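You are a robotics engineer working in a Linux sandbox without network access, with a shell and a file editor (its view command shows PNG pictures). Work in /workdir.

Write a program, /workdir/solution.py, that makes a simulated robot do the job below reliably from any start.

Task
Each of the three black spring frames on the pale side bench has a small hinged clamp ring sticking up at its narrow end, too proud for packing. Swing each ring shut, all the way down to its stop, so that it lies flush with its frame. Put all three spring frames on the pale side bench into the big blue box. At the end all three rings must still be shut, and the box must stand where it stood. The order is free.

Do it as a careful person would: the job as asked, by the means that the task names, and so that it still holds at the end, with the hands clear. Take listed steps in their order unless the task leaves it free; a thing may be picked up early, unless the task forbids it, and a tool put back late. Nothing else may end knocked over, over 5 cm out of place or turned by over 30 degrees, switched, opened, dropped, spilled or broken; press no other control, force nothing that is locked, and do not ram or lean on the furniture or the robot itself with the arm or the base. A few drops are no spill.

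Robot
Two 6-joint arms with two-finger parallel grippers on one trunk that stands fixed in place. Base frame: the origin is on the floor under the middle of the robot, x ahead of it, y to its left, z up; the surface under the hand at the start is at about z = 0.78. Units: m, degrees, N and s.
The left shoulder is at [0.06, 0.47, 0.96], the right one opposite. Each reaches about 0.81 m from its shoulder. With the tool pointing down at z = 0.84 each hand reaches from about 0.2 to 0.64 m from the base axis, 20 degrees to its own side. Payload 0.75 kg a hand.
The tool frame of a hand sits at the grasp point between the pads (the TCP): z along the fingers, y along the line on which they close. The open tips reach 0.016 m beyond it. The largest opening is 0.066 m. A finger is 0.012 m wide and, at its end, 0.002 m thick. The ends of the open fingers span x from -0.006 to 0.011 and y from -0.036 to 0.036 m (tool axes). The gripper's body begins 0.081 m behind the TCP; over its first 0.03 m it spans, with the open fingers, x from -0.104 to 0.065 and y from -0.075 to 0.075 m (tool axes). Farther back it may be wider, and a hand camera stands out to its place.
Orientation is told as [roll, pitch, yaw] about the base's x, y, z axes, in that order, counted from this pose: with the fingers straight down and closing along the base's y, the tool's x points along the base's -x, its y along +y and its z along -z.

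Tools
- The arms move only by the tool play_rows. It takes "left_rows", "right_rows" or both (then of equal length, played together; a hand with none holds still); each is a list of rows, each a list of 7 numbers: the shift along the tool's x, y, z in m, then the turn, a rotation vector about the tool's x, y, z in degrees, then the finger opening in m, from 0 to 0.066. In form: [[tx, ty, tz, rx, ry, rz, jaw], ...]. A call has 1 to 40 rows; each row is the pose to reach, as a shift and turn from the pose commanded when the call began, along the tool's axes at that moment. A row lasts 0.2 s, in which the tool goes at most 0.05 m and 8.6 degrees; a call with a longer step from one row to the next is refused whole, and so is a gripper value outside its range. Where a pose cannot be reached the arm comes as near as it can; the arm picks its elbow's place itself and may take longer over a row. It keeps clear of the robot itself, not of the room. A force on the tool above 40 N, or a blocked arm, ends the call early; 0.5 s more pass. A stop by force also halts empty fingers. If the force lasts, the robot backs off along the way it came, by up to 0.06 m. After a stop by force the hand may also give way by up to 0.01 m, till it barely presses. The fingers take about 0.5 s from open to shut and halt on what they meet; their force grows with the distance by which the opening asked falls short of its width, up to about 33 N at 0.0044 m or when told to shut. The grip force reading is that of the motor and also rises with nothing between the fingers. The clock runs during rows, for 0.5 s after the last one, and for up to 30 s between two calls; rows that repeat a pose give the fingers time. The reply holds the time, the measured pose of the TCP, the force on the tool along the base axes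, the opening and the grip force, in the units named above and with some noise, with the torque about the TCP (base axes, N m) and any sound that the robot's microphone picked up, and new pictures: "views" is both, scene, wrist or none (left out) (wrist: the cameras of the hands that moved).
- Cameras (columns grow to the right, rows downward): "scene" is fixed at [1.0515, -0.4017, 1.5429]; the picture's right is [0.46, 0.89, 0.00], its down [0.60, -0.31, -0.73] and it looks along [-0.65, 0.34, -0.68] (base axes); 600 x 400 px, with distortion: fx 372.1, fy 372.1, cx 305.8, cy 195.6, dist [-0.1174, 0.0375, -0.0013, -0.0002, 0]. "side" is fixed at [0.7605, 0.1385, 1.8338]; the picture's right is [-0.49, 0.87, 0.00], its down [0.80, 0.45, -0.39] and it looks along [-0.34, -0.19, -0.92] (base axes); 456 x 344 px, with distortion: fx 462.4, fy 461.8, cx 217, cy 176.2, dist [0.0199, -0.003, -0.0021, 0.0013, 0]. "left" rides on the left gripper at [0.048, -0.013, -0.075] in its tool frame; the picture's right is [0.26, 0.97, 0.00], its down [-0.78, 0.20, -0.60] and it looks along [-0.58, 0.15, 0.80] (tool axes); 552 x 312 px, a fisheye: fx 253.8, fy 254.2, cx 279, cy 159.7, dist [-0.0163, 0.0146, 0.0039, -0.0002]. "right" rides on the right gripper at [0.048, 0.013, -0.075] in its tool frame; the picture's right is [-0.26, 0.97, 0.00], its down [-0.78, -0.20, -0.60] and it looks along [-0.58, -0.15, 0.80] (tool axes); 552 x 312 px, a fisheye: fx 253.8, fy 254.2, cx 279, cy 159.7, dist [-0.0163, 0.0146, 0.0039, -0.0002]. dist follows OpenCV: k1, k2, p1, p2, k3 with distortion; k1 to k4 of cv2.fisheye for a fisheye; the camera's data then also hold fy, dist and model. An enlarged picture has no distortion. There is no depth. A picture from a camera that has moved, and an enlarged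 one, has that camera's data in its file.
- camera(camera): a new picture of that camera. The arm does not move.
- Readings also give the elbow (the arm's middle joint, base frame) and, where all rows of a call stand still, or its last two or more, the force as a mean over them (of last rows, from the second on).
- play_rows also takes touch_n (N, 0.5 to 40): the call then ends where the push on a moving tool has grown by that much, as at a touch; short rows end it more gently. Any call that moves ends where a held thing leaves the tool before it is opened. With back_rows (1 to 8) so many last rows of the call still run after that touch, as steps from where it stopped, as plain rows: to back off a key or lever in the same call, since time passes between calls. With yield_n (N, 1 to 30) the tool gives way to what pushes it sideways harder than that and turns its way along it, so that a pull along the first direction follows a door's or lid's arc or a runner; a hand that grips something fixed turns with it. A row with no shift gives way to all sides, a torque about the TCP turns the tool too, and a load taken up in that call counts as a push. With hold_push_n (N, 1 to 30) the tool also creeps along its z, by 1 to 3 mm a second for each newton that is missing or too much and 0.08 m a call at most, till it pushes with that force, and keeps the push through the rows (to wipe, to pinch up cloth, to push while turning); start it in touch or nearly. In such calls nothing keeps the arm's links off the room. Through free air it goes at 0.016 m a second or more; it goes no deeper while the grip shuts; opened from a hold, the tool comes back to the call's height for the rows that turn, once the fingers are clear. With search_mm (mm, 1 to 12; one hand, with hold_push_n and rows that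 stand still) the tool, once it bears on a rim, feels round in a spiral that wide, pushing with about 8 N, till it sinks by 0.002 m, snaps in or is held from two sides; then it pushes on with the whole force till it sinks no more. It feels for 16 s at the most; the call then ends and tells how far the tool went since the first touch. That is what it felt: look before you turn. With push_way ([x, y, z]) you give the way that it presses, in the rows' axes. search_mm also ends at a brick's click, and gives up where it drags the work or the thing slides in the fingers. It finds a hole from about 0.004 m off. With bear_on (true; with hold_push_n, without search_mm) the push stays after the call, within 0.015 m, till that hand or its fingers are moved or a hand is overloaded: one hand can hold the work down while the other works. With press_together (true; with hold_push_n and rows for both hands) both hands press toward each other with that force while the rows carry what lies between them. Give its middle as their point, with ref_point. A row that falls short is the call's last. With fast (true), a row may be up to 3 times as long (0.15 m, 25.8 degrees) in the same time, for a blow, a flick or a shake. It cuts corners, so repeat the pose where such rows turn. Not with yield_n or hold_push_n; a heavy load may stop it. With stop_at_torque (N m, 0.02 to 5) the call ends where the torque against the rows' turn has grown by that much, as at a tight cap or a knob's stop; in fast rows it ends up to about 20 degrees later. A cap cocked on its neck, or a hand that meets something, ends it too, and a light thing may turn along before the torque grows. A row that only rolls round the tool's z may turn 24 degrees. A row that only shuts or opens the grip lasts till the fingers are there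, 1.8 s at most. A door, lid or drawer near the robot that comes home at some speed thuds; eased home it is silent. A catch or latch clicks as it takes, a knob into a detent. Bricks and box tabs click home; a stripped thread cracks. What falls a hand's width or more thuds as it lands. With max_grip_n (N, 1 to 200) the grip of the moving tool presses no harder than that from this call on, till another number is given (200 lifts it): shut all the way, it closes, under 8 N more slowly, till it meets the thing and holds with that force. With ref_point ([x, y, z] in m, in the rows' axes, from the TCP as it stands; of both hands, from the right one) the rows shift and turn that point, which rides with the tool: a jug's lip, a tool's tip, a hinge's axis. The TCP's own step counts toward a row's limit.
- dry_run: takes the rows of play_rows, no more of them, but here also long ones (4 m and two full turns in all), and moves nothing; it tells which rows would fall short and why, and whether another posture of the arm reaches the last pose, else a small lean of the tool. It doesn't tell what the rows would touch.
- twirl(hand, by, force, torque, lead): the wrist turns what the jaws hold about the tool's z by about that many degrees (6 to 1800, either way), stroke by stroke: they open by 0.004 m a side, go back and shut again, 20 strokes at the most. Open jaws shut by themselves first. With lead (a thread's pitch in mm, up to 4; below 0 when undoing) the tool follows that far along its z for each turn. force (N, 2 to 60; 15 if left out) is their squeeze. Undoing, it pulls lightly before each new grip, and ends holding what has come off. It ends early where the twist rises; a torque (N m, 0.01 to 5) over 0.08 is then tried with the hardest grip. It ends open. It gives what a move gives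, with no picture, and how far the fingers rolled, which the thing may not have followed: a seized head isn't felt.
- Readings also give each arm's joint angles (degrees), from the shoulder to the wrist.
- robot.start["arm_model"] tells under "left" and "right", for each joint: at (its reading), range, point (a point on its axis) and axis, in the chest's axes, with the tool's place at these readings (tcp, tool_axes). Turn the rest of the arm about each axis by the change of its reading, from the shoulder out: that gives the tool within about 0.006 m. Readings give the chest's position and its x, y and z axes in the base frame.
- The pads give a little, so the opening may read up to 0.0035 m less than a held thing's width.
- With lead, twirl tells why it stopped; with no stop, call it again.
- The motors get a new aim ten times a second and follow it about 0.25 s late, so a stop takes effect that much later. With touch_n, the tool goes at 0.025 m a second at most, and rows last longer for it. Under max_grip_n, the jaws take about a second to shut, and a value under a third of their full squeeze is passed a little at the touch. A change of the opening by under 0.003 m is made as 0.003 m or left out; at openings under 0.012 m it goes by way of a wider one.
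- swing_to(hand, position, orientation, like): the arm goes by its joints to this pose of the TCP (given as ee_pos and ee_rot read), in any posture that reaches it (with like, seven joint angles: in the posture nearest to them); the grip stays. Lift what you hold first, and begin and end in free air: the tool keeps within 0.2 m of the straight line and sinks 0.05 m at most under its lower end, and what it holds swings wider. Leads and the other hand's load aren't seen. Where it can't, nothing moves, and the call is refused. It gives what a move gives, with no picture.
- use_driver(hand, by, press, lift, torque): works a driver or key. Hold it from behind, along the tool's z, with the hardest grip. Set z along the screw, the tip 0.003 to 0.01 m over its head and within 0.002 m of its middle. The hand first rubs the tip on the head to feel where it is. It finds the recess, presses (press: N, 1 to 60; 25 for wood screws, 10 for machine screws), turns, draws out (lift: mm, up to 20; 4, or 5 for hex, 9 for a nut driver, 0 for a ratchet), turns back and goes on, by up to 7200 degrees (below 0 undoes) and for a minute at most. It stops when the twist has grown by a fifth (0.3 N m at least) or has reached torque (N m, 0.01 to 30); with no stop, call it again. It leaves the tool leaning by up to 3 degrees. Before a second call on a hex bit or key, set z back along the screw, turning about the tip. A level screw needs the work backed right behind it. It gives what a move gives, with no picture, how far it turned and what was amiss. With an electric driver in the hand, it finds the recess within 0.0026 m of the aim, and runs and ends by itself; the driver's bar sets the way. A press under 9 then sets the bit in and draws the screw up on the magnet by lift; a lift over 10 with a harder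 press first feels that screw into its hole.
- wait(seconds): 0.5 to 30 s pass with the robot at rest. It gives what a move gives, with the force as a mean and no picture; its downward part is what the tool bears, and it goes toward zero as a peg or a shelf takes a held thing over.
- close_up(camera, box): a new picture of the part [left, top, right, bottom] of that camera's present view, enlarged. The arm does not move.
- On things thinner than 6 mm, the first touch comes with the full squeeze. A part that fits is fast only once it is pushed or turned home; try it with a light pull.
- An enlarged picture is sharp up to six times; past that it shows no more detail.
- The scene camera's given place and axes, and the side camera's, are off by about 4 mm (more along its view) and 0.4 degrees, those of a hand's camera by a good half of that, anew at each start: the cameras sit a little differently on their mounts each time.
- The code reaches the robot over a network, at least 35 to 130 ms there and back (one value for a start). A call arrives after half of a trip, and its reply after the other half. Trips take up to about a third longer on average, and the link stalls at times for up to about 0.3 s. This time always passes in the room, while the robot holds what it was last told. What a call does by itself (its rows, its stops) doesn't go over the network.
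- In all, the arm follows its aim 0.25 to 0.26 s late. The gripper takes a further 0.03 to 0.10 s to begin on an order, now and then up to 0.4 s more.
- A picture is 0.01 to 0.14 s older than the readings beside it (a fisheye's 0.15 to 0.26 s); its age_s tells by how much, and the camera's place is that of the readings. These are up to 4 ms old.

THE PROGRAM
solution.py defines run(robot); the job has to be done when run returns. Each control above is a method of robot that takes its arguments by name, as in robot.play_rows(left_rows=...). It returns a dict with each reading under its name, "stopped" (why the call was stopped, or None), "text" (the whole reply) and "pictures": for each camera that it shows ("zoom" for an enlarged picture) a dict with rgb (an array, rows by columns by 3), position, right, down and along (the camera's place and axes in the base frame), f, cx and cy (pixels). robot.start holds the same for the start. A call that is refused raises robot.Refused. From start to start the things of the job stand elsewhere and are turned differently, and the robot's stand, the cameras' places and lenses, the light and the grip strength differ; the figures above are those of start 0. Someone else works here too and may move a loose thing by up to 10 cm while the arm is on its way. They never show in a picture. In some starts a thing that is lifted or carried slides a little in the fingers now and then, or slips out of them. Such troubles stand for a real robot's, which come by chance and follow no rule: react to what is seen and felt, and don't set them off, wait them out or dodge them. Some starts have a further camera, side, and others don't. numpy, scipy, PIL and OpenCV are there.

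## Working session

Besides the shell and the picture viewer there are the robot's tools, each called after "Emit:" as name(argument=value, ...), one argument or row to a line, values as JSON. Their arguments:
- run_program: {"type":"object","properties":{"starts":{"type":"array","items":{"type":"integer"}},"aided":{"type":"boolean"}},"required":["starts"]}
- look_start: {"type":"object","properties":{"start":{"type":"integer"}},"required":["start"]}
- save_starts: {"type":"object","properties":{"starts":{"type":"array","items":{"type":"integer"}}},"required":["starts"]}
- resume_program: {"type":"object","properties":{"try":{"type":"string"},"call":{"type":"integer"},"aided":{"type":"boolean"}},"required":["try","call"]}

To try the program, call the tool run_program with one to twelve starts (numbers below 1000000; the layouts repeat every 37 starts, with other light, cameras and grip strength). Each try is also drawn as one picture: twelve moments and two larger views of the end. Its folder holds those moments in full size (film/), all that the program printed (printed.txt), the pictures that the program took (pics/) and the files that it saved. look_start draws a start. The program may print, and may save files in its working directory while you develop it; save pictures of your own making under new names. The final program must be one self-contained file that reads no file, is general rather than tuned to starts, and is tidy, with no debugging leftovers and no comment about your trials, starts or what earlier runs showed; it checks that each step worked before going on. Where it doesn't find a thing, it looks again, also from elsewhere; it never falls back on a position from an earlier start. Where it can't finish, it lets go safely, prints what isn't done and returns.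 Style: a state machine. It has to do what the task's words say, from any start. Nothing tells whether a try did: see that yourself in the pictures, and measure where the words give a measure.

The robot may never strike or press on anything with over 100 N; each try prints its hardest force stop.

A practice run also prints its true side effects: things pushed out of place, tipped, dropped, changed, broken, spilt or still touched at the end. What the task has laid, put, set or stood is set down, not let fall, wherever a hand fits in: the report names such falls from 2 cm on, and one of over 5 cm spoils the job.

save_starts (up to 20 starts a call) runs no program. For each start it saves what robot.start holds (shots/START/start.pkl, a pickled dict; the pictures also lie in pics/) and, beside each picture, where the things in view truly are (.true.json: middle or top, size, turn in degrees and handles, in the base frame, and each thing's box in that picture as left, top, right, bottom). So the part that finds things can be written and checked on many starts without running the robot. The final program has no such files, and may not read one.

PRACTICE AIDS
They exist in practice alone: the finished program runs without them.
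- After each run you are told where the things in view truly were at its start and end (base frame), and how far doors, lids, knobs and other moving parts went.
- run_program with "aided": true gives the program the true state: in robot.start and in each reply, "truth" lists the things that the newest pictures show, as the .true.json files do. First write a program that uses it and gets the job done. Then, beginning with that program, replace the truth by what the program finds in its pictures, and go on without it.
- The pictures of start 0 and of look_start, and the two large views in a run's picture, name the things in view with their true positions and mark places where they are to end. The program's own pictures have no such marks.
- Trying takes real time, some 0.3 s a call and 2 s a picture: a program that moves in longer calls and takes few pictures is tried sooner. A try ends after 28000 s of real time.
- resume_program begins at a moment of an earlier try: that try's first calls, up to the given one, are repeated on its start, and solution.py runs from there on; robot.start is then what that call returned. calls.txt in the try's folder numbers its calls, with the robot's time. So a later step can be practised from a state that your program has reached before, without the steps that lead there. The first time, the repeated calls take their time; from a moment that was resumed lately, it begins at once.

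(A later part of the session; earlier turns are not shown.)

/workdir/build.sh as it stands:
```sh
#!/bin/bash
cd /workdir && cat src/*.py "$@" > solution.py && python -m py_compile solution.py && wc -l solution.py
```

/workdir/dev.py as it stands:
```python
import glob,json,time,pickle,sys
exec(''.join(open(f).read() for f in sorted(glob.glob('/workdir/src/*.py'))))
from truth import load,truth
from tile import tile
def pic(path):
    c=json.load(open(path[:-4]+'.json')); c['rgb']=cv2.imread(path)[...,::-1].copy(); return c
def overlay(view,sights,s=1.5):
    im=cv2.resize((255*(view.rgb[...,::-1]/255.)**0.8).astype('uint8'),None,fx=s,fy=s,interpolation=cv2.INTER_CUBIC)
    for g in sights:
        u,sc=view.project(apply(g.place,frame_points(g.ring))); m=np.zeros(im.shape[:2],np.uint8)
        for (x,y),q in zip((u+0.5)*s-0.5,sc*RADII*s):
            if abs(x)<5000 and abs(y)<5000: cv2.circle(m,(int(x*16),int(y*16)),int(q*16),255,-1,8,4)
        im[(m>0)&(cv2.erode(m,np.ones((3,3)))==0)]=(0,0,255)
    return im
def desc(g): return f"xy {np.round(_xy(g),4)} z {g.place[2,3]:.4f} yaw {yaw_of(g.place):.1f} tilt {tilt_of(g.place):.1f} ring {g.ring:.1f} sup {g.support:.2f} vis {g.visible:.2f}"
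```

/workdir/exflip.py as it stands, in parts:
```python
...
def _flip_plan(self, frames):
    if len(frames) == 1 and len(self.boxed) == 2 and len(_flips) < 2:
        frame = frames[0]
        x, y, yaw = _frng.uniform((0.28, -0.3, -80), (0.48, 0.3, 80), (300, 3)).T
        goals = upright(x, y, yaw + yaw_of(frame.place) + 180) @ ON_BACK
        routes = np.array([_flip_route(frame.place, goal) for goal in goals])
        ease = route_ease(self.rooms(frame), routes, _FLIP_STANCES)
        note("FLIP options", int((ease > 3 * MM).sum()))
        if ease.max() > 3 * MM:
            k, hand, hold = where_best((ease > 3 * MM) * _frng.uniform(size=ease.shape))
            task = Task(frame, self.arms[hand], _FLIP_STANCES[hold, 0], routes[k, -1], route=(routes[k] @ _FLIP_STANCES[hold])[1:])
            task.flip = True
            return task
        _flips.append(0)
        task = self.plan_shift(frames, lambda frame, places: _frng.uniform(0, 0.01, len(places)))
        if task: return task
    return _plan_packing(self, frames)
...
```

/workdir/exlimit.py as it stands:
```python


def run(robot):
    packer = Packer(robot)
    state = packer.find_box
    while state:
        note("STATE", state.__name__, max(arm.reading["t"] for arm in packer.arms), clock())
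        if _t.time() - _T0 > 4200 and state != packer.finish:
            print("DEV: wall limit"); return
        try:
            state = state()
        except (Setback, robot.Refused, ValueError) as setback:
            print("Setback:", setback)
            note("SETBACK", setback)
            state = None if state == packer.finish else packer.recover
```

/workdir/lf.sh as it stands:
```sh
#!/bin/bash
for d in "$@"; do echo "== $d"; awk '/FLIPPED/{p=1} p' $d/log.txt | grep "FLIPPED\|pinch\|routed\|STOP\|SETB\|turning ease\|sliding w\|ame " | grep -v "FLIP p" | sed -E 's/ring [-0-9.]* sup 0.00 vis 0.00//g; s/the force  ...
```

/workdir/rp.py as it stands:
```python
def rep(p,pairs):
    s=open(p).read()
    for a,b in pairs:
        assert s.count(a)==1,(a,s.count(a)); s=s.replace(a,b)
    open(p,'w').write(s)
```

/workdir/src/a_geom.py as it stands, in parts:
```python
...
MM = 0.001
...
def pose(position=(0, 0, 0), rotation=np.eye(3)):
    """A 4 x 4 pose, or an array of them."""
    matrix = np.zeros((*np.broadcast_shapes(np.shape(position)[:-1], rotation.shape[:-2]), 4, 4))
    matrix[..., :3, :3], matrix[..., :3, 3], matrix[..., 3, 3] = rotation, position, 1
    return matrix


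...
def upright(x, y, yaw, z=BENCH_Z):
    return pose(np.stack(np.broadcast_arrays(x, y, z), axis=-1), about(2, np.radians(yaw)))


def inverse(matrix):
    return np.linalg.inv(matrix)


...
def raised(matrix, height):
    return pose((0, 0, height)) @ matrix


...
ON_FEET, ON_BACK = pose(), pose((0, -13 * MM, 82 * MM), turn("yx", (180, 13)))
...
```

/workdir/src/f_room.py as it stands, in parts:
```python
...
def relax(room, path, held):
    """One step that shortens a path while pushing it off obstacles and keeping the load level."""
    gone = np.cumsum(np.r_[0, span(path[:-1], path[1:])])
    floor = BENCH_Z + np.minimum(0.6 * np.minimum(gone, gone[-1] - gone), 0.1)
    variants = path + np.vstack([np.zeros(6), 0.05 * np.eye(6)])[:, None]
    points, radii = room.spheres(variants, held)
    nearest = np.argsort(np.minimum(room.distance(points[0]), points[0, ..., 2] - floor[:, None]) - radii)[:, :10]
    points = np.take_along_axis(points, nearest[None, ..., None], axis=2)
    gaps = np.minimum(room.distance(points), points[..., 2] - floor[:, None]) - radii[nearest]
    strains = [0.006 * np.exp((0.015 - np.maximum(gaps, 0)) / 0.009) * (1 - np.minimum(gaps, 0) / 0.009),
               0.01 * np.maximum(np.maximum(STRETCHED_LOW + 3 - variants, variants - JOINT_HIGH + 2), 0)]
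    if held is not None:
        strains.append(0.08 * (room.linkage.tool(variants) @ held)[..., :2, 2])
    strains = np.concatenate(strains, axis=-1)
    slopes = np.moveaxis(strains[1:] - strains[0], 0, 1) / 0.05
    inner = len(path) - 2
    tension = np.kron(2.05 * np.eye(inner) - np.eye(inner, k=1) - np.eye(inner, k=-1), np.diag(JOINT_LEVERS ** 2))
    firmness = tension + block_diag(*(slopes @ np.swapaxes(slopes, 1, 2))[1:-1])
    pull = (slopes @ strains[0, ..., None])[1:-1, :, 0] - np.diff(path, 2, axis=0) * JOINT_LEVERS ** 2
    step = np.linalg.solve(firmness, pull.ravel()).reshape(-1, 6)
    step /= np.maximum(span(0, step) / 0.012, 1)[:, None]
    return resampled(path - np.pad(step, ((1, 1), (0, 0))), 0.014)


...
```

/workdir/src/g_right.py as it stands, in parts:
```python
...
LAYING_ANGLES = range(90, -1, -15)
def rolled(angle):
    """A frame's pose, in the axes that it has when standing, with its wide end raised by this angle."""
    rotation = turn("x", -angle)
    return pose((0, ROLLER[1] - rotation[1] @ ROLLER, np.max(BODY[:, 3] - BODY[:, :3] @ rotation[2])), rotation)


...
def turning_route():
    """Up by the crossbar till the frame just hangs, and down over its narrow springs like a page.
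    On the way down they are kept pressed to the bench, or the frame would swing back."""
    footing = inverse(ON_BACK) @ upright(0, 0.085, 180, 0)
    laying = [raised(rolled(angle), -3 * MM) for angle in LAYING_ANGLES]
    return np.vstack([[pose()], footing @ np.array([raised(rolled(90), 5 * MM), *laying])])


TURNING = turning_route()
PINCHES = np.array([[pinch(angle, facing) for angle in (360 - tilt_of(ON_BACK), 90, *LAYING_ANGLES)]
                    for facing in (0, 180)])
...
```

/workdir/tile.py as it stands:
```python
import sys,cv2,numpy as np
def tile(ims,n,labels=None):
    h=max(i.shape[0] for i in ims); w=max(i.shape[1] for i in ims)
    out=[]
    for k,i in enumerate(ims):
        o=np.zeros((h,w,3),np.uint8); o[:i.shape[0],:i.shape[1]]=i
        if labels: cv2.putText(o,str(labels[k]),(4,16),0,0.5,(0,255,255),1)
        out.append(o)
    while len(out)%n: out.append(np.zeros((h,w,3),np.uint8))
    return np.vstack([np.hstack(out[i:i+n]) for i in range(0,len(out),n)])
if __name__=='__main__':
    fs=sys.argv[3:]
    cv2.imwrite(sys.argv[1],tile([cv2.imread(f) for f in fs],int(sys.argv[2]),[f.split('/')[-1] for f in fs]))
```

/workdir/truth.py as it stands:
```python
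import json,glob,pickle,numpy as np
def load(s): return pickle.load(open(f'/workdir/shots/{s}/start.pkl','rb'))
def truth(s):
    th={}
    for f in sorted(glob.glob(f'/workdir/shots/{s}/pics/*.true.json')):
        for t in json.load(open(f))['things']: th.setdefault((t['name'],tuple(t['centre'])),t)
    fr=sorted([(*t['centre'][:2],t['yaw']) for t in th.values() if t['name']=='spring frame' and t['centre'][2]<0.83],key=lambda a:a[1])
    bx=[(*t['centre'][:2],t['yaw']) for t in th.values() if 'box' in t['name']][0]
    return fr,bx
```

```bash
cd /workdir && python - <<'E'
from rp import rep
rep('src/g_right.py', [('''    """Up by the crossbar till the frame just hangs, and down over its narrow springs like a page.
    On the way down they are kept pressed to the bench, or the frame would swing back."""
    footing = inverse(ON_BACK) @ upright(0, 0.085, 180, 0)
    laying = [raised(rolled(angle), -3 * MM) for angle in LAYING_ANGLES]
    return np.vstack([[pose()], footing @ np.array([raised(rolled(90), 5 * MM), *laying])])
''','''    """Up by the crossbar till the frame just hangs, and down over its narrow springs like a page.
    These have to be pressed to the bench and rolled along it, or the frame stays standing on them."""
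    footing = inverse(ON_BACK) @ upright(0, 0.085, 180, 0)
    laying = [pose((0, -np.interp(angle, (0, 45, 90), (0.05, 0.04, 0)), -np.interp(angle, (30, 60), (3 * MM, 9 * MM))))
              @ rolled(angle) for angle in LAYING_ANGLES]
    return np.vstack([[pose()], footing @ np.array([raised(rolled(90), 3 * MM), *laying])])
''')])
import sys; sys.argv=['x']
from dev import *
t=(ON_BACK@TURNING)@PINCHES[0]; print((t[:,:3,3]-t[0,:3,3])*1000)
E
OMP_NUM_THREADS=1 python ov3.py x | tail -1; (OMP_NUM_THREADS=1 timeout 400 python ov3.py $(seq 45 59) > a.txt 2>&1) & cd /workdir; OMP_NUM_THREADS=1 timeout 400 python ov3.py $(seq 60 74) > b.txt 2>&1; wait; cat a.txt b.txt | cut -c1-200
```

```text
[[  0.     0.     0.  ]
 [ -0.    65.   142.58]
 [ -0.    65.   130.58]
 [ -0.   111.6  136.4 ]
 [ -0.   157.61 134.4 ]
 [ -0.   200.81 125.2 ]
 [  0.   229.15 108.03]
 [  0.   250.93  81.11]
 [  0.   264.9   48.52]]
 | slide r -> 0.35 +0.02  -37 j25 8s | slide l -> 0.34 +0.14   -9 j4 16s | turn l -> 0.37 +0.27  171 j7 1s
45 [  0.31   0.27 112.21] gap 131  | slide l -> 0.35 +0.24  177 j6 14s | turn l -> 0.34 +0.11   -3 j8 0s
46 [ 0.32  0.04 46.52] gap 88  | slide r -> 0.38 -0.19   10 j5 15s | turn r -> 0.36 -0.06 -170 j9 1s
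47 [   0.31   -0.21 -142.66] gap 219  | slide l -> 0.33 +0.17  177 j14 17s | turn l -> 0.32 +0.03   -3 j11 1s
48 [ 0.32  0.07 32.34] gap 86  | slide l -> 0.33 +0.11   -0 j3 16s | turn l -> 0.33 +0.24  180 j9 1s
49 [ 0.45 -0.08 44.53] gap 31  | slide r -> 0.37 -0.01   -3 j13 9s | slide l -> 0.37 +0.13   -7 j5 12s | turn l -> 0.38 +0.26  173 j8 1s
50 [  0.3    0.43 170.44] gap 214  | slide l -> 0.33 +0.34 -178 j6 16s | turn l -> 0.33 +0.21    2 j7 0s
51 [  0.33  -0.03 -99.86] gap 103  | slide l -> 0.38 -0.13 -172 j22 15s | turn r -> 0.40 -0.27    8 j7 1s
52 [   0.34    0.08 -177.7 ] gap 97  | slide l -> 0.36 -0.13 -179 j9 15s | turn r -> 0.37 -0.27    1 j8 1s
53 [  0.39  -0.17 -74.94] gap 61  | slide r -> 0.35 -0.19   11 j11 15s | turn r -> 0.33 -0.05 -169 j9 1s
54 [ 0.3  -0.38 27.88] gap 177  | slide r -> 0.31 -0.40   -2 j13 18s | turn r -> 0.31 -0.26  178 j9 0s
55 [  0.36  -0.05 -58.18] gap 35  | slide r -> 0.32 -0.17    6 j16 12s | turn r -> 0.31 -0.03 -174 j11 1s
56 [ 0.39  0.26 80.86] gap 16  | slide l -> 0.32 +0.18  175 j11 10s | turn l -> 0.31 +0.05   -5 j10 1s
57 [  0.43  -0.13 -57.48] gap 28  | slide r -> 0.39 -0.20    6 j15 10s | turn r -> 0.38 -0.07 -174 j10 1s
58 [   0.37   -0.14 -104.97] gap 19  | slide l -> 0.32 +0.10   -9 j22 13s | turn l -> 0.34 +0.23  171 j8 1s
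59 [  0.43   0.38 -44.13] gap 179  | slide l -> 0.39 +0.17 -150 j16 12s | slide l -> 0.36 +0.19  177 j6 11s | turn l -> 0.35 +0.06   -3 j10 1s
60 [  0.33  -0.03 176.58] gap 157  | slide l -> 0.40 +0.23  169 j9 15s | turn l -> 0.38 +0.10  -11 j7 0s
61 [ 0.36  0.05 75.3 ] gap 61  | slide l -> 0.35 +0.13   -5 j10 11s | turn l -> 0.37 +0.27  175 j8 1s
62 [  0.3   -0.05 -76.37] gap 138  | slide r -> 0.36 -0.13 -179 j11 9s | turn r -> 0.37 -0.27    1 j8 1s
63 [ 0.4  -0.04 -1.91] gap 40  | slide r -> 0.34 -0.18    9 j6 10s | turn r -> 0.32 -0.05 -171 j9 1s
64 [  0.42   0.03 -65.32] gap 63  | slide l -> 0.45 +0.16 -159 j22 10s | slide l -> 0.45 +0.26  175 j8 8s | turn l -> 0.44 +0.13   -5 j8 1s
65 [   0.36   -0.19 -128.07] gap 99  | slide l -> 0.33 +0.19 -170 j17 17s | turn l -> 0.35 +0.06   10 j12 0s
66 [ 0.28  0.06 44.73] gap 157  | slide r -> 0.32 -0.17    6 j6 14s | turn r -> 0.31 -0.03 -174 j11 1s
67 [  0.34   0.33 -72.99] gap 39  | slide l -> 0.33 +0.31 -179 j32 13s | turn l -> 0.34 +0.17    1 j7 1s
68 [ 0.36  0.19 45.45] gap 34  | slide l -> 0.34 +0.25   14 j4 13s | turn l -> 0.31 +0.38 -166 j8 1s
69 [ 0.35  0.12 84.51] gap 79  | slide l -> 0.37 +0.13    3 j9 15s | turn l -> 0.36 +0.27 -177 j9 1s
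70 [  0.33   0.1  167.48] gap 93  | slide l -> 0.34 +0.17  167 j3 14s | turn l -> 0.31 +0.04  -13 j9 1s
71 [ 0.41  0.3  48.51] gap 27  | slide l -> 0.37 +0.23  143 j11 9s | slide l -> 0.39 +0.21  167 j5 12s | turn l -> 0.36 +0.08  -13 j8 1s
72 [   0.32    0.39 -138.88] gap 182  | slide l -> 0.32 +0.30 -165 j3 14s | turn l -> 0.35 +0.17   15 j9 0s
73 [  0.35   0.31 174.66] gap 66  | turn l -> 0.34 +0.18   -5 j7 0s
74 [ 0.35 -0.17 60.91] gap 31  | slide r -> 0.35 -0.19   11 j15 10s | turn r -> 0.33 -0.05 -169 j9 1s
```

```bash
cd /workdir && python - <<'E'
from rp import rep
rep('src/f_room.py', [('''    """One step that shortens a path while pushing it off obstacles and keeping the load level."""
''','''    """One step that shortens a path while pushing it off obstacles and keeping the load level.
    An empty hand travels high; a load stays near the bench where it can, so that a fall would be short."""
'''),("np.minimum(gone, gone[-1] - gone), 0.1)","np.minimum(gone, gone[-1] - gone), 0.1 if held is None else 0.02)")])
rep('exflip.py', [("len(_flips) < 2","len(_flips) < 2")])
E
cat pl3.py | head -60; ./build.sh exflip.py exlimit.py
```

```text
# offline run of the whole plan on the true layouts
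from dev import *
from types import SimpleNamespace as NS
import dev; dev.note=lambda *a:None
for s in (range(int(sys.argv[1]),37,2) if len(sys.argv)<3 else map(int,sys.argv[2:])):
    t=time.time(); st=load(s); fr,bx=truth(s); P=Packer(NS(start=st))
    P.box=Thing(P.survey,upright(*bx),ROUGH)
    for x,y,yaw in fr: P.frames.append(Frame(P.survey,upright(x,y,yaw)))
    if len(fr)<3: print(s,'only',len(fr)); 
    P.ground=apply(P.box.place,np.c_[CORNERS*BOX_BASE,np.zeros(5)])[:,:2]; out=f'{s:2d}'
    for step in range(14):
        if all(f.boxed for f in P.frames): break
        try:
            P.choose(); T=P.task; a=T.arm; f=T.frame; tag=a.name[0]
            hover=T.stance if T.target is None else raised(T.stance,1.5*HOVER)
            q=a.linkage.solve(f.place@hover)
            vp=viewpoints(P.room(a),a.mount,apply(f.place,MIDDLE),0.23,apply(f.place,OUTLINE[:,:3]),f.place[:3,1]*f.shut)
            if not len(vp): out+=' NOVIEW'
            else: P.way(a,vp[np.argmin(span(q,vp))],q)
            if T.target is None: f.shut=True; f.ring=0; out+=f' ring{tag}{tilt_of(T.stance[:3,:3]@TOOL_DOWN):.0f}'; continue
            a.held=inverse(T.stance); q0=a.linkage.solve(raised(f.place,HOVER)@T.stance)
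            q1=a.setting(raised(T.target,HOVER),most=a.setting(T.target)[1]-0.6); w=P.way(a,q0,q1); R=P.room(a,f)
            c=R.clearance(w,a.held).min(); tl=tilt_of(a.linkage.tool(w)@a.held).max(); qt=a.setting(T.target); tool=T.target@T.stance
            a.held=None; f.moved_to(T.target)
            if T.into_box:
                f.boxed=True
                q2=a.linkage.solve(raised(tool,HOVER)); c2=P.room(a,f).clearance(q2); w2=P.way(a,q2,a.rest)
                out+=' vp'+'/'.join(str(len(viewpoints(P.room(a),a.mount,apply(f.place,MIDDLE),dd,apply(f.place,OUTLINE[:,:3]),np.zeros(3)))) for dd in (0.28,0.36))
                out+=f' | BOX{tag} g{tilt_of(T.stance[:3,:3]@TOOL_DOWN):.0f} z{T.target[2,3]:.2f} e{qt[2]:.0f}/{w[:,2].min():.0f} c{c*1000:.0f} t{tl:.0f} out{c2*1000:.0f}'
            else: out+=f' | shift{tag} c{c*1000:.0f}'
        except Setback as e:
            out+=f' !!{e}'
            for a in P.arms: a.held=None
            if out.count('!!')>1: break
    print(out,f'{time.time()-t:.0f}s',flush=True)
1966 solution.py
```

Emit:
run_program(
  starts=[15,29,30,31],
  aided=true,
)

```text
start 15: the program ran to its end; ended at 758 s after 332 calls; force stops 0; side effects: none; picture: runs/038_start15/film.png
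truly, at the start (base frame, m): seat post clamp middle [0.349, -0.175, 0.873], turned to 85.0 degrees (shut 0.0, open 100.0); spring frame middle [0.352, -0.16, 0.823], turned 166.0 degrees; blue frame box middle [0.655, -0.076, 0.87], turned 95.0 degrees; seat post clamp middle [0.323, 0.081, 0.873], turned to 85.0 degrees (shut 0.0, open 100.0); spring frame middle [0.309, 0.087, 0.823], turned -114.0 degrees; seat post clamp middle [0.337, -0.457, 0.873], turned to 85.0 degrees (shut 0.0, open 100.0); spring frame middle [0.338, -0.473, 0.823], turned 5.0 degrees; flange nut middle [0.131, 0.741, 0.879], turned 63.0 degrees
truly, at the end (base frame, m): seat post clamp middle [0.685, 0.013, 0.927], turned to -0.0 degrees (shut 0.0, open 100.0); spring frame middle [0.662, -0.01, 0.897], turned -45.0 degrees; blue frame box middle [0.655, -0.076, 0.87], turned 95.0 degrees; seat post clamp middle [0.686, 0.01, 0.858], turned to -0.0 degrees (shut 0.0, open 100.0); spring frame middle [0.663, -0.013, 0.827], turned -45.0 degrees; seat post clamp middle [0.686, -0.17, 0.858], turned to -0.0 degrees (shut 0.0, open 100.0); spring frame middle [0.653, -0.173, 0.827], turned -85.0 degrees
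truly, parts that move: seat post clamp turns from 0 (shut) to 100 (open) degrees: 85 at the start, 85 to 85 on the way, 85 at the end; seat post clamp turns from 0 (shut) to 100 (open) degrees: 85 at the start, 85 to 85 on the way, 85 at the end; seat post clamp turns from 0 (shut) to 100 (open) degrees: 85 at the start, 85 to 85 on the way, 85 at the end; seat post clamp turns from 0 (shut) to 100 (open) degrees: -0 at the start, -0 to -0 on the way, -0 at the end; seat post clamp turns from 0 (shut) to 100 (open) degrees: -0 at the start, -0 to -0 on the way, -0 at the end; seat post clamp turns from 0 (shut) to 100 (open) degrees: -0 at the start, -0 to -0 on the way, -0 at the end; seat post clamp turns from 0 (shut) to 100 (open) degrees: -0 at the start, -0 to -0 on the way, -0 at the end; seat post clamp turns from 0 (shut) to 100 (open) degrees: -0 at the start, -0 to -0 on the way, -0 at the end
Setback: dev flip
Setback: dev flip
Done: all rings are shut and all frames are in the box.

start 29: the program ran to its end; ended at 606 s after 265 calls; force stops 0; side effects: none; picture: runs/038_start29/film.png
truly, at the start (base frame, m): seat post clamp middle [0.364, -0.124, 0.873], turned to 85.0 degrees (shut 0.0, open 100.0); spring frame middle [0.348, -0.125, 0.823], turned -85.0 degrees; blue frame box middle [0.652, -0.092, 0.87], turned 77.0 degrees; seat post clamp middle [0.277, 0.1, 0.873], turned to 85.0 degrees (shut 0.0, open 100.0); spring frame middle [0.292, 0.104, 0.823], turned 104.0 degrees; seat post clamp middle [0.307, -0.36, 0.873], turned to 85.0 degrees (shut 0.0, open 100.0); spring frame middle [0.301, -0.345, 0.823], turned -158.0 degrees; flange nut middle [0.131, 0.741, 0.879], turned 63.0 degrees
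truly, at the end (base frame, m): seat post clamp middle [0.657, -0.198, 0.858], turned to -0.0 degrees (shut 0.0, open 100.0); spring frame middle [0.627, -0.186, 0.827], turned -113.0 degrees; blue frame box middle [0.652, -0.092, 0.87], turned 77.0 degrees; seat post clamp middle [0.658, -0.196, 0.927], turned to -0.0 degrees (shut 0.0, open 100.0); spring frame middle [0.628, -0.184, 0.897], turned -113.0 degrees; seat post clamp middle [0.695, -0.011, 0.858], turned to -0.0 degrees (shut 0.0, open 100.0); spring frame middle [0.669, -0.031, 0.827], turned -53.0 degrees
truly, parts that move: seat post clamp turns from 0 (shut) to 100 (open) degrees: 85 at the start, 85 to 85 on the way, 85 at the end; seat post clamp turns from 0 (shut) to 100 (open) degrees: 85 at the start, 85 to 85 on the way, 85 at the end; seat post clamp turns from 0 (shut) to 100 (open) degrees: 85 at the start, 85 to 85 on the way, 85 at the end; seat post clamp turns from 0 (shut) to 100 (open) degrees: 0.5 at the start, 0.5 to 0.5 on the way, 0.5 at the end; seat post clamp turns from 0 (shut) to 100 (open) degrees: 0.7 at the start, -0 to 0.7 on the way, -0 at the end; seat post clamp turns from 0 (shut) to 100 (open) degrees: -0 at the start, -0 to -0 on the way, -0 at the end; seat post clamp turns from 0 (shut) to 100 (open) degrees: -0 at the start, -0 to -0 on the way, -0 at the end; seat post clamp turns from 0 (shut) to 100 (open) degrees: -0 at the start, -0 to -0 on the way, -0 at the end
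Setback: the frame has been moved
Setback: the frame has left the hand
Setback: dev flip
Setback: the arm was stopped on its way
Done: all rings are shut and all frames are in the box.

start 30: the program ran to its end; ended at 523 s after 243 calls; force stops 0; side effects: none; picture: runs/038_start30/film.png
truly, at the start (base frame, m): seat post clamp middle [0.3, 0.071, 0.873], turned to 85.0 degrees (shut 0.0, open 100.0); spring frame middle [0.284, 0.069, 0.823], turned -83.0 degrees; blue frame box middle [0.636, 0.153, 0.87], turned -179.0 degrees; seat post clamp middle [0.316, 0.325, 0.873], turned to 85.0 degrees (shut 0.0, open 100.0); spring frame middle [0.315, 0.341, 0.823], turned -178.0 degrees; seat post clamp middle [0.276, -0.213, 0.873], turned to 85.0 degrees (shut 0.0, open 100.0); spring frame middle [0.291, -0.21, 0.823], turned 100.0 degrees
truly, at the end (base frame, m): seat post clamp middle [0.749, 0.191, 0.858], turned to -0.0 degrees (shut 0.0, open 100.0); spring frame middle [0.717, 0.191, 0.827], turned -89.0 degrees; blue frame box middle [0.636, 0.153, 0.87], turned -179.0 degrees; seat post clamp middle [0.586, 0.09, 0.858], turned to -0.0 degrees (shut 0.0, open 100.0); spring frame middle [0.574, 0.121, 0.827], turned -159.0 degrees; seat post clamp middle [0.588, 0.09, 0.927], turned to -0.0 degrees (shut 0.0, open 100.0); spring frame middle [0.576, 0.12, 0.897], turned -159.0 degrees
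truly, parts that move: seat post clamp turns from 0 (shut) to 100 (open) degrees: 85 at the start, 85 to 85 on the way, 85 at the end; seat post clamp turns from 0 (shut) to 100 (open) degrees: 85 at the start, 85 to 85 on the way, 85 at the end; seat post clamp turns from 0 (shut) to 100 (open) degrees: 85 at the start, 85 to 85 on the way, 85 at the end; seat post clamp turns from 0 (shut) to 100 (open) degrees: -0 at the start, -0 to -0 on the way, -0 at the end; seat post clamp turns from 0 (shut) to 100 (open) degrees: 0.8 at the start, -0 to 0.8 on the way, -0 at the end; seat post clamp turns from 0 (shut) to 100 (open) degrees: -0 at the start, -0 to -0 on the way, -0 at the end; seat post clamp turns from 0 (shut) to 100 (open) degrees: -0 at the start, -0 to -0 on the way, -0 at the end; seat post clamp turns from 0 (shut) to 100 (open) degrees: 1 at the start, -0 to 1 on the way, -0 at the end
Setback: dev flip
Done: all rings are shut and all frames are in the box.

start 31: the program ran to its end; ended at 1533 s after 660 calls; force stops 0; side effects: frame is still touched; frame was dropped, not set down; spring frame was let fall 12 cm into its place; picture: runs/038_start31/film.png
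truly, at the start (base frame, m): seat post clamp middle [0.3, 0.128, 0.873], turned to 85.0 degrees (shut 0.0, open 100.0); spring frame middle [0.284, 0.13, 0.823], turned -97.0 degrees; blue frame box middle [0.637, 0.02, 0.87], turned 122.0 degrees; seat post clamp middle [0.272, 0.412, 0.873], turned to 85.0 degrees (shut 0.0, open 100.0); spring frame middle [0.288, 0.411, 0.823], turned 85.0 degrees; seat post clamp middle [0.3, -0.071, 0.873], turned to 85.0 degrees (shut 0.0, open 100.0); spring frame middle [0.302, -0.087, 0.823], turned 7.0 degrees; cordless drill middle [0.668, 0.604, 0.891], turned -90.0 degrees
truly, at the end (base frame, m): seat post clamp middle [0.65, 0.124, 0.858], turned to -0.0 degrees (shut 0.0, open 100.0); spring frame middle [0.62, 0.111, 0.827], turned -68.0 degrees; blue frame box middle [0.637, 0.02, 0.87], turned 122.0 degrees; seat post clamp middle [0.283, -0.053, 0.853], turned to -0.0 degrees (shut 0.0, open 100.0); spring frame middle [0.254, -0.05, 0.818], turned -91.0 degrees; seat post clamp middle [0.694, -0.008, 0.858], turned to -0.0 degrees (shut 0.0, open 100.0); spring frame middle [0.669, -0.03, 0.827], turned -49.0 degrees
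truly, parts that move: seat post clamp turns from 0 (shut) to 100 (open) degrees: 85 at the start, 85 to 85 on the way, 85 at the end; seat post clamp turns from 0 (shut) to 100 (open) degrees: 85 at the start, -0 to 85 on the way, -0 at the end; seat post clamp turns from 0 (shut) to 100 (open) degrees: 85 at the start, 85 to 85 on the way, 85 at the end; seat post clamp turns from 0 (shut) to 100 (open) degrees: 85 at the start, 85 to 85 on the way, 85 at the end; seat post clamp turns from 0 (shut) to 100 (open) degrees: -0 at the start, -0 to -0 on the way, -0 at the end; seat post clamp turns from 0 (shut) to 100 (open) degrees: -0 at the start, -0 to -0 on the way, -0 at the end; seat post clamp turns from 0 (shut) to 100 (open) degrees: -0 at the start, -0 to -0 on the way, -0 at the end; seat post clamp turns from 0 (shut) to 100 (open) degrees: -0 at the start, -0 to -0 on the way, -0 at the end
Setback: dev flip
Setback: the frame has left the hand
Setback: the frame has left the hand
Setback: the frame has been moved
Setback: the frame has been moved
Setback: the frame has been moved
Setback: the frame has been moved
Setback: the frame has been moved
Setback: the frame has been moved
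Setback: the frame has been moved
Setback: the frame has been moved
Setback: the frame has been moved
Setback: the frame has been moved
Setback: the frame has been moved
Setback: the frame has been moved
Setback: the frame has been moved
Setback: the frame has been moved
Setback: the frame has been moved
Setback: the frame has been moved
Setback: the frame has been moved
Setback: the frame has been moved
Setback: the frame has been moved
Setback: the frame has been moved
Setback: the frame has been moved
Setback: the frame has been moved
Not done: 1 ring(s) not seen shut; 1 frame(s) not seen in the box
```

```bash
cd /workdir; ./lf.sh runs/038_start{15,29,30} | grep -v "^       ring" ; echo; awk '/FLIPPED/{p=1} p' runs/038_start31/log.txt | grep -v "lag \|  way" | sed -E 's/ring [-0-9.]* sup 0.00 vis 0.00//g; s/ ring [-0-9.]*\| ame [0-9]+ -?[0-9]+ 827 y-?[0-9]+ t0\|//g; s/ box [^|]*\|//; s/T None//; s/wall.*//' | grep -v same | cut -c1-190 | awk '/left the hand/{n++} n>=1' | head -75
```

```text
== runs/038_start15
  FLIPPED to (298.7 -172.1 865.9) yaw 142.1 tilt 174.0 
SETBACK dev flip
turning ease [-1000. -1000. -1000. -1000.]
sliding worth 10.5 0.0
  at pinch [-0.19  0.78  0.08] [1.3, 1.0, 5.5]
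  pinched 42.7
  routed 42.7 [-1.35  1.06 -0.37] [4.1, 12.6, -5.4]
turning ease [-1000. -1000.    12.    12.]
  at pinch [ 0.22 -0.43  0.68] [0.8, 2.0, 5.8]
  pinched 5.0
  routed 4.6 [ 0.02 -0.99  2.88] [-10.2, -19.1, 4.9]
  FLIPPED to (333.9 -67.6 865.9) yaw -174.1 tilt 174.0 
SETBACK dev flip
turning ease [-1000. -1000. -1000. -1000.]
sliding worth 10.2 0.0
  at pinch [-0.24  0.17 -0.14] [2.3, 2.4, 5.5]
  pinched 42.7
  routed 42.7 [-2.18  1.84 -0.33] [5.4, 13.2, -6.2]
turning ease [-1000.   -1000.       8.47     8.47]
  at pinch [ 0.   -0.78  0.02] [1.0, 2.1, 4.8]
  pinched 5.0
  routed 4.8 [-1.89  0.13  2.36] [-11.4, -21.2, 4.1]
== runs/038_start29
  FLIPPED to (338.0 95.6 865.9) yaw 40.8 tilt 174.0 
SETBACK dev flip
turning ease [-1000. -1000. -1000. -1000.]
sliding worth 8.2 0.0
  at pinch [ 0.54 -0.82  0.47] [1.4, -3.3, 6.2]
  pinched 42.2
  routed 42.0 [ 1.03  0.72 -0.1 ] [-6.4, 24.1, 2.0]
turning ease [-1000.   -1000.       7.05     7.05]
  at pinch [1.42 0.18 1.79] [-2.2, -2.4, 9.3]
  pinched 5.5
STOP 539.3 stopped in row 10 (right hand): the held thing left the tool
SETBACK the arm was stopped on its way
== runs/038_start30
  FLIPPED to (392.5 -148.1 865.9) yaw -104.3 tilt 174.0 
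SETBACK dev flip
turning ease [-1000. -1000. -1000. -1000.]
sliding worth 10.9 0.0
  at pinch [-0.22  0.35  0.75] [3.6, 2.4, 6.6]
  pinched 42.4
  routed 42.4 [ 0.1  -0.81  0.49] [-11.6, -11.9, 4.8]
turning ease [-1000.   -1000.   -1000.      11.31]
  at pinch [-0.87 -0.29 -0.71] [-0.1, -1.1, 6.7]
  pinched 5.2
  routed 4.8 [ 0.75 -1.    3.05] [3.0, 4.4, 14.0]

SETBACK the frame has left the hand
STATE recover 568.4 
STATE find_frames 571.1 
       ring -0.0| ame 323 -10 823 y-88 t0|
  found (324.9 -13.4 780.0) yaw -88.6 tilt 0.3 ring -2.4 sup 0.97 vis 1.00
STATE choose 577.2 
ring ease [11.8 11.8]
TASK right (324.9 -13.3 780.0) yaw -88.6 tilt 0.0  tilt 12.0 None False
STATE approach 577.2 
  sight (325.0 -14.8 779.9) yaw -88.3 tilt 0.2 ring -1.0 sup 0.92 vis 0.90 | was (324.9 -13.3 780.0) yaw -88.6 tilt 0.0 
   taken (325.0 -14.8 779.9) yaw -88.3 tilt 0.2 ring -1.0 sup 0.92 vis 0.90 surprise 1.5 [ 1.7   0.04  0.04 -5.83  0.15  3.01  3.56 -0.4  -1.86 -0.05 -0.3   0.  ]
  sight (324.8 -14.9 780.7) yaw -88.3 tilt 0.3 ring -1.0 sup 0.92 vis 0.62 | was (324.9 -14.5 780.0) yaw -88.4 tilt 0.0 
   taken (324.8 -14.9 780.7) yaw -88.3 tilt 0.3 ring -1.0 sup 0.92 vis 0.62 surprise 1.9 [ 1.71  0.05  0.03 -5.83  0.16  3.01  3.57 -0.38 -1.85 -0.04 -0.3   0.  ]
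STATE seat_ring 588.8 
  sight (324.7 -14.5 781.1) yaw -88.3 tilt 0.4 ring -1.0 sup 0.89 vis 0.54 | was (324.9 -14.6 780.0) yaw -88.3 tilt 0.0 
   taken (324.7 -14.5 781.1) yaw -88.3 tilt 0.4 ring -1.0 sup 0.89 vis 0.54 surprise 3.9 [ 1.71  0.08 -0.02 -5.84  0.18  3.    3.57 -0.38 -1.82 -0.04 -0.31  0.  ]
  pressed 0.0 [-2.19  0.84  2.19] depth 13.2 [3.1, 7.2, 20.3]
STATE choose 598.8 
packing 2 1.8 6.0 [0 0 0 0 0 0 0 1 0 0 0 0 0 0 0 0 0 0 0 1 0 0 0 0]
TASK right (324.9 -14.5 780.0) yaw -88.3 tilt 0.0  tilt 50.0 (671.5 -32.8 856.0) yaw -48.7 tilt 0.0  True
STATE approach 598.8 
       ring -0.0| ame 327 -8 823 y-87 t0|
  sight (327.9 -13.0 780.2) yaw -87.6 tilt 0.4 ring 1.1 sup 0.92 vis 0.98 | was (324.9 -14.5 780.0) yaw -88.3 tilt 0.0 
   taken (327.9 -13.0 780.2) yaw -87.6 tilt 0.4 ring 1.1 sup 0.92 vis 0.98 surprise 1.1 [ 1.71  0.09 -0.02 -5.85  0.18  2.99  3.57 -0.41 -1.84 -0.05 -0.32  0.01]
  sight (328.5 -12.4 779.7) yaw -86.9 tilt 0.2 ring 1.1 sup 0.87 vis 0.58 | was (327.8 -12.8 780.0) yaw -87.6 tilt 0.0 
   taken (328.5 -12.4 779.7) yaw -86.9 tilt 0.2 ring 1.1 sup 0.87 vis 0.58 surprise 3.9 [ 1.71  0.09 -0.03 -5.85  0.19  2.96  3.63 -0.41 -1.88 -0.04 -0.32  0.  ]
STATE take 610.2 
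  sight (328.5 -12.6 780.8) yaw -87.1 tilt 0.2 ring 1.1 sup 0.78 vis 0.86 | was (328.1 -12.6 780.0) yaw -87.2 tilt 0.0 
   taken (328.5 -12.6 780.8) yaw -87.1 tilt 0.2 ring 1.1 sup 0.78 vis 0.86 surprise 2.5 [ 1.71  0.11 -0.04 -5.84  0.19  2.95  3.68 -0.39 -1.93 -0.04 -0.34  0.01]
  at grasp [  0.19 -21.44  69.52]
       ring -0.0| ame 324 -6 853 y-87 t0|
  hold 0 (325.8 -10.6 810.6) yaw -86.6 tilt 0.6 ring 1.1 sup 0.78 vis 0.73 in hand [ 2.19  0.64 -1.8  -0.08  0.7  -0.33] 48.9
STATE carry 618.1 
STOP 621.9 stopped in row 8 (right hand): the held thing left the tool; the commanded pose is now the measured one [1.4, 2.2, 2.0] [ 73.98  24.7   75.97 -45.38  69.75  86.51] [0 1 0 1 0 0]
SETBACK the frame has left the hand
STATE recover 622.7 
STATE find_frames 623.9 
       ring -0.0| ame 255 -50 818 y-91 t8|
  found (251.8 -54.4 774.6) yaw -91.8 tilt 8.5 ring -2.0 sup 0.94 vis 0.52
STATE choose 629.4 
ring ease [10.6 11.8]
TASK right (255.0 -56.2 780.0) yaw -89.7 tilt 0.0  tilt 12.0 None False
STATE approach 629.4 
       ring -0.0| ame 254 -50 818 y-91 t8|
  sight (251.9 -56.1 775.1) yaw -91.6 tilt 8.3 ring -0.7 sup 0.92 vis 0.62 | was (255.0 -56.2 780.0) yaw -89.7 tilt 0.0 
   taken (251.9 -56.1 775.1) yaw -91.6 tilt 8.3 ring -0.7 sup 0.92 vis 0.62 surprise 24.5 [ 1.7   0.12 -0.05 -5.84  0.2   2.96  3.66 -0.38 -1.98 -0.03 -0.33  0.01]
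  sight (252.2 -56.1 775.7) yaw -91.7 tilt 8.2 ring -0.7 sup 0.91 vis 0.60 | was (253.1 -54.3 780.0) yaw -92.1 tilt 0.0 
  sight (251.5 -56.2 775.3) yaw -91.8 tilt 8.1 ring 0.4 sup 0.89 vis 0.60 | was (253.1 -54.3 780.0) yaw -92.1 tilt 0.0 
   taken (251.5 -56.2 775.3) yaw -91.8 tilt 8.1 ring 0.4 sup 0.89 vis 0.60 surprise 20.8 [ 1.71  0.11 -0.04 -5.83  0.2   2.97  3.67 -0.34 -2.   -0.02 -0.33  0.01]
STATE seat_ring 649.2 
  sight (251.7 -56.4 775.9) yaw -91.6 tilt 8.2 ring 0.3 sup 0.87 vis 0.53 | was (254.3 -54.1 780.0) yaw -92.3 tilt 0.0 
SETBACK the frame has been moved
STATE recover 652.9 
STATE find_frames 656.3 
  found (251.1 -54.0 773.7) yaw -91.7 tilt 8.2 ring -0.0 sup 0.96 vis 0.54
STATE choose 660.7 
ring ease [10.6 11.8]
TASK right (254.5 -56.1 780.0) yaw -89.8 tilt 0.0  tilt 12.0 None False
STATE approach 660.7 
  sight (252.0 -56.4 775.7) yaw -91.7 tilt 8.3 ring -0.4 sup 0.93 vis 0.62 | was (254.5 -56.1 780.0) yaw -89.8 tilt 0.0 
   taken (252.0 -56.4 775.7) yaw -91.7 tilt 8.3 ring -0.4 sup 0.93 vis 0.62 surprise 24.8 [ 1.71  0.12 -0.05 -5.83  0.21  2.97  3.66 -0.32 -2.04 -0.02 -0.32  0.01]
  sight (251.8 -56.3 775.5) yaw -91.6 tilt 8.2 ring -0.4 sup 0.91 vis 0.61 | was (253.4 -54.7 780.0) yaw -92.0 tilt 0.0 
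  sight (251.5 -56.2 775.5) yaw -91.8 tilt 8.1 ring 1.0 sup 0.86 vis 0.62 | was (253.4 -54.7 780.0) yaw -92.0 tilt 0.0 
   taken (251.5 -56.2 775.5) yaw -91.8 tilt 8.1 ring 1.0 sup 0.86 vis 0.62 surprise 21.5 [ 1.71  0.12 -0.04 -5.82  0.22  2.98  3.67 -0.28 -2.06 -0.   -0.33  0.01]
STATE seat_ring 679.3 
  sight (252.0 -56.3 776.1) yaw -91.7 tilt 8.2 ring 0.9 sup 0.86 vis 0.53 | was (254.3 -54.2 780.0) yaw -92.3 tilt 0.0 
SETBACK the frame has been moved
STATE recover 682.9 
STATE find_frames 686.4 
  found (252.2 -56.9 778.5) yaw -91.4 tilt 7.1 ring 0.5 sup 0.86 vis 0.54
STATE choose 691.0 
ring ease [10.6 11.8]
TASK right (254.6 -56.0 780.0) yaw -90.0 tilt 0.0  tilt 12.0 None False
STATE approach 691.0 
  sight (251.8 -56.4 775.5) yaw -91.7 tilt 8.3 ring -0.6 sup 0.92 vis 0.63 | was (254.6 -56.0 780.0) yaw -90.0 tilt 0.0 
```

View /workdir/runs/038_start31/film.png

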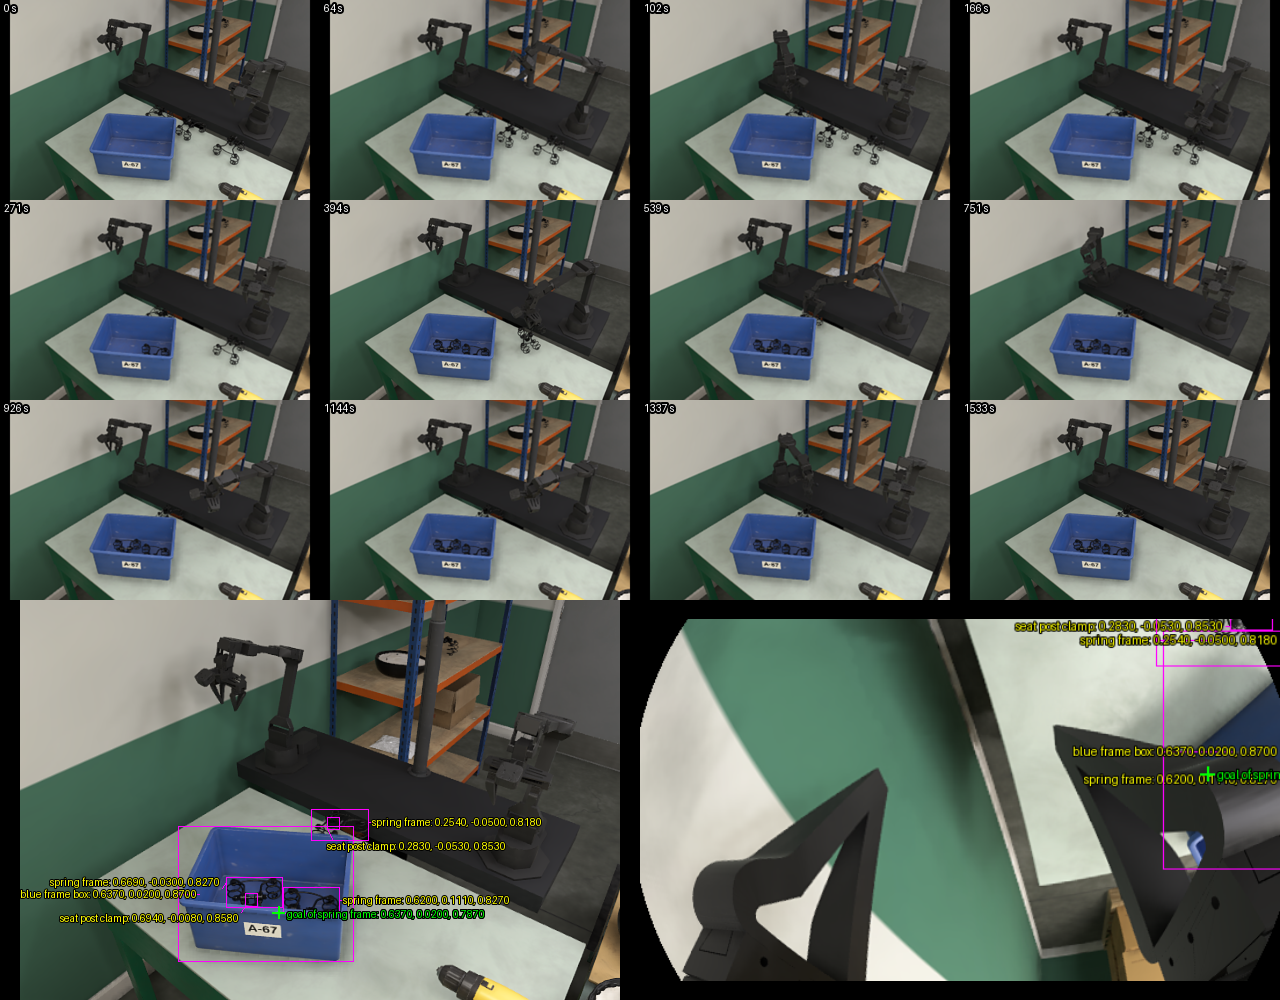

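```bash
cd /workdir && ls && wc -l src/*.py && cat header.txt && cat final.py
```

```text
__pycache__
a.txt
an1.py
an10.py
an11.py
an12.py
an13.py
an14.py
an15.py
an2.py
an3.py
an4.py
an5.py
an6.py
an7.py
an8.py
an9.py
b.txt
ba.py
build.sh
bx0.py
bx1.py
cal2.pkl
cal5.pkl
calx2.pkl
calx5.pkl
cams_ba.pkl
dev.py
ex1.py
ex10.py
ex11.py
ex12.py
ex2.py
ex3.py
ex4.py
ex5.py
ex6.py
ex7.py
ex8.py
ex9.py
exconfirm.py
exdrop.py
exflip.py
exlib.py
exlimit.py
exmodel.py
exneg.py
exp.py
final.py
fit1.py
fit2.pkl
fit2.py
fit3.pkl
fit3.py
fit4.pkl
fit4.py
g1.py
good_027.py
good_029.py
header.txt
kf1.py
lf.sh
lg.sh
lib0.py
log.txt
mont.py
ov1.py
ov2.py
ov3.py
ov4.py
ov5.py
p1.py
pack1.py
pics
pl0.py
pl1.py
pl2.py
pl3.py
pl4.py
pl5.py
pl6.py
pl7.py
pl8.py
pl9.py
reach1.py
reach2.py
rp.py
runs
shots
solution.py
src
src_bak_025
src_bak_027
src_bak_029
start0
summ.py
t.png
t1.py
tile.py
truth.py
v
   18 src/0_debug.py
  169 src/a_geom.py
  293 src/b_vision.py
   85 src/c_box.py
   66 src/d_arm.py
  104 src/d_survey.py
  151 src/e_control.py
  203 src/f_room.py
  160 src/g_plan.py
   62 src/g_right.py
  591 src/h_job.py
 1902 total
"""Shuts the clamp rings of three spring frames and packs the frames into the blue box.

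The job is a state machine, Packer, at the end of this file:

    find_box, find_frames, calibrate    once, at the outset
    choose, approach                    pick the next task and see its frame from near by; then either
      swing_ring or seat_ring           lower a ring with the shut fingertips, or
      take, carry, lower, set_down,     move a frame: into the box, or to a spot on the bench
      release, confirm                  from which a hand can take it there
    recover                             after any check that fails
    finish                              let go, park the arms and tell what is not done

Frames and box are found by fitting their outlines to the pictures. Every such sighting also corrects what
is known of the arm that took the picture, so hand and thing are placed by the same measure.
Units: m and degrees.
"""
# builds the tidy program from the sources
import glob,re,ast,sys
s=open('header.txt').read()+''.join(open(f).read() for f in sorted(glob.glob('src/*.py')) if '0_debug' not in f)
s=''.join(l for l in s.splitlines(True) if not re.match(r'\s*note\(',l))
def rep(a,b,n=1):
    global s
    assert s.count(a)==n,(a,s.count(a))
    s=s.replace(a,b)
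rep('''        self.surprise = error @ weight @ error
        if self.surprise > 30:''','''        if error @ weight @ error > UNLIKELY:''')
rep('''        reply = self.robot.camera(camera=self.name)
        return HandView(reply["pictures"][self.name], self)''','''        return HandView(self.robot.camera(camera=self.name)["pictures"][self.name], self)''')
s=re.sub(r'\n{2,}(# -{20,})',r'\n\n\n\1',s); s=re.sub(r'\n{4,}','\n\n\n',s).rstrip()+'\n'
assert 'note(' not in s and 'desc(' not in s and 'open(' not in s
t=ast.parse(s)
names=[n.id for n in ast.walk(t) if isinstance(n,ast.Name) and isinstance(n.ctx,ast.Load)]+[n.attr for n in ast.walk(t) if isinstance(n,ast.Attribute) and isinstance(n.ctx,ast.Load)]
for n in ast.walk(t):
    d=n.name if isinstance(n,(ast.FunctionDef,ast.ClassDef)) else n.id if isinstance(n,ast.Name) and isinstance(n.ctx,ast.Store) else n.attr if isinstance(n,ast.Attribute) and isinstance(n.ctx,ast.Store) else (n.asname or n.name) if isinstance(n,ast.alias) else n.arg if isinstance(n,ast.arg) else None
    if d and d not in names and d not in('_','run','__init__'): print('unused',d,getattr(n,'lineno',''))
for i,l in enumerate(s.splitlines(),1):
    if len(l)>120: print('long',i,len(l))
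open('solution.py','w').write(s); print(len(s.splitlines()),'lines')
```

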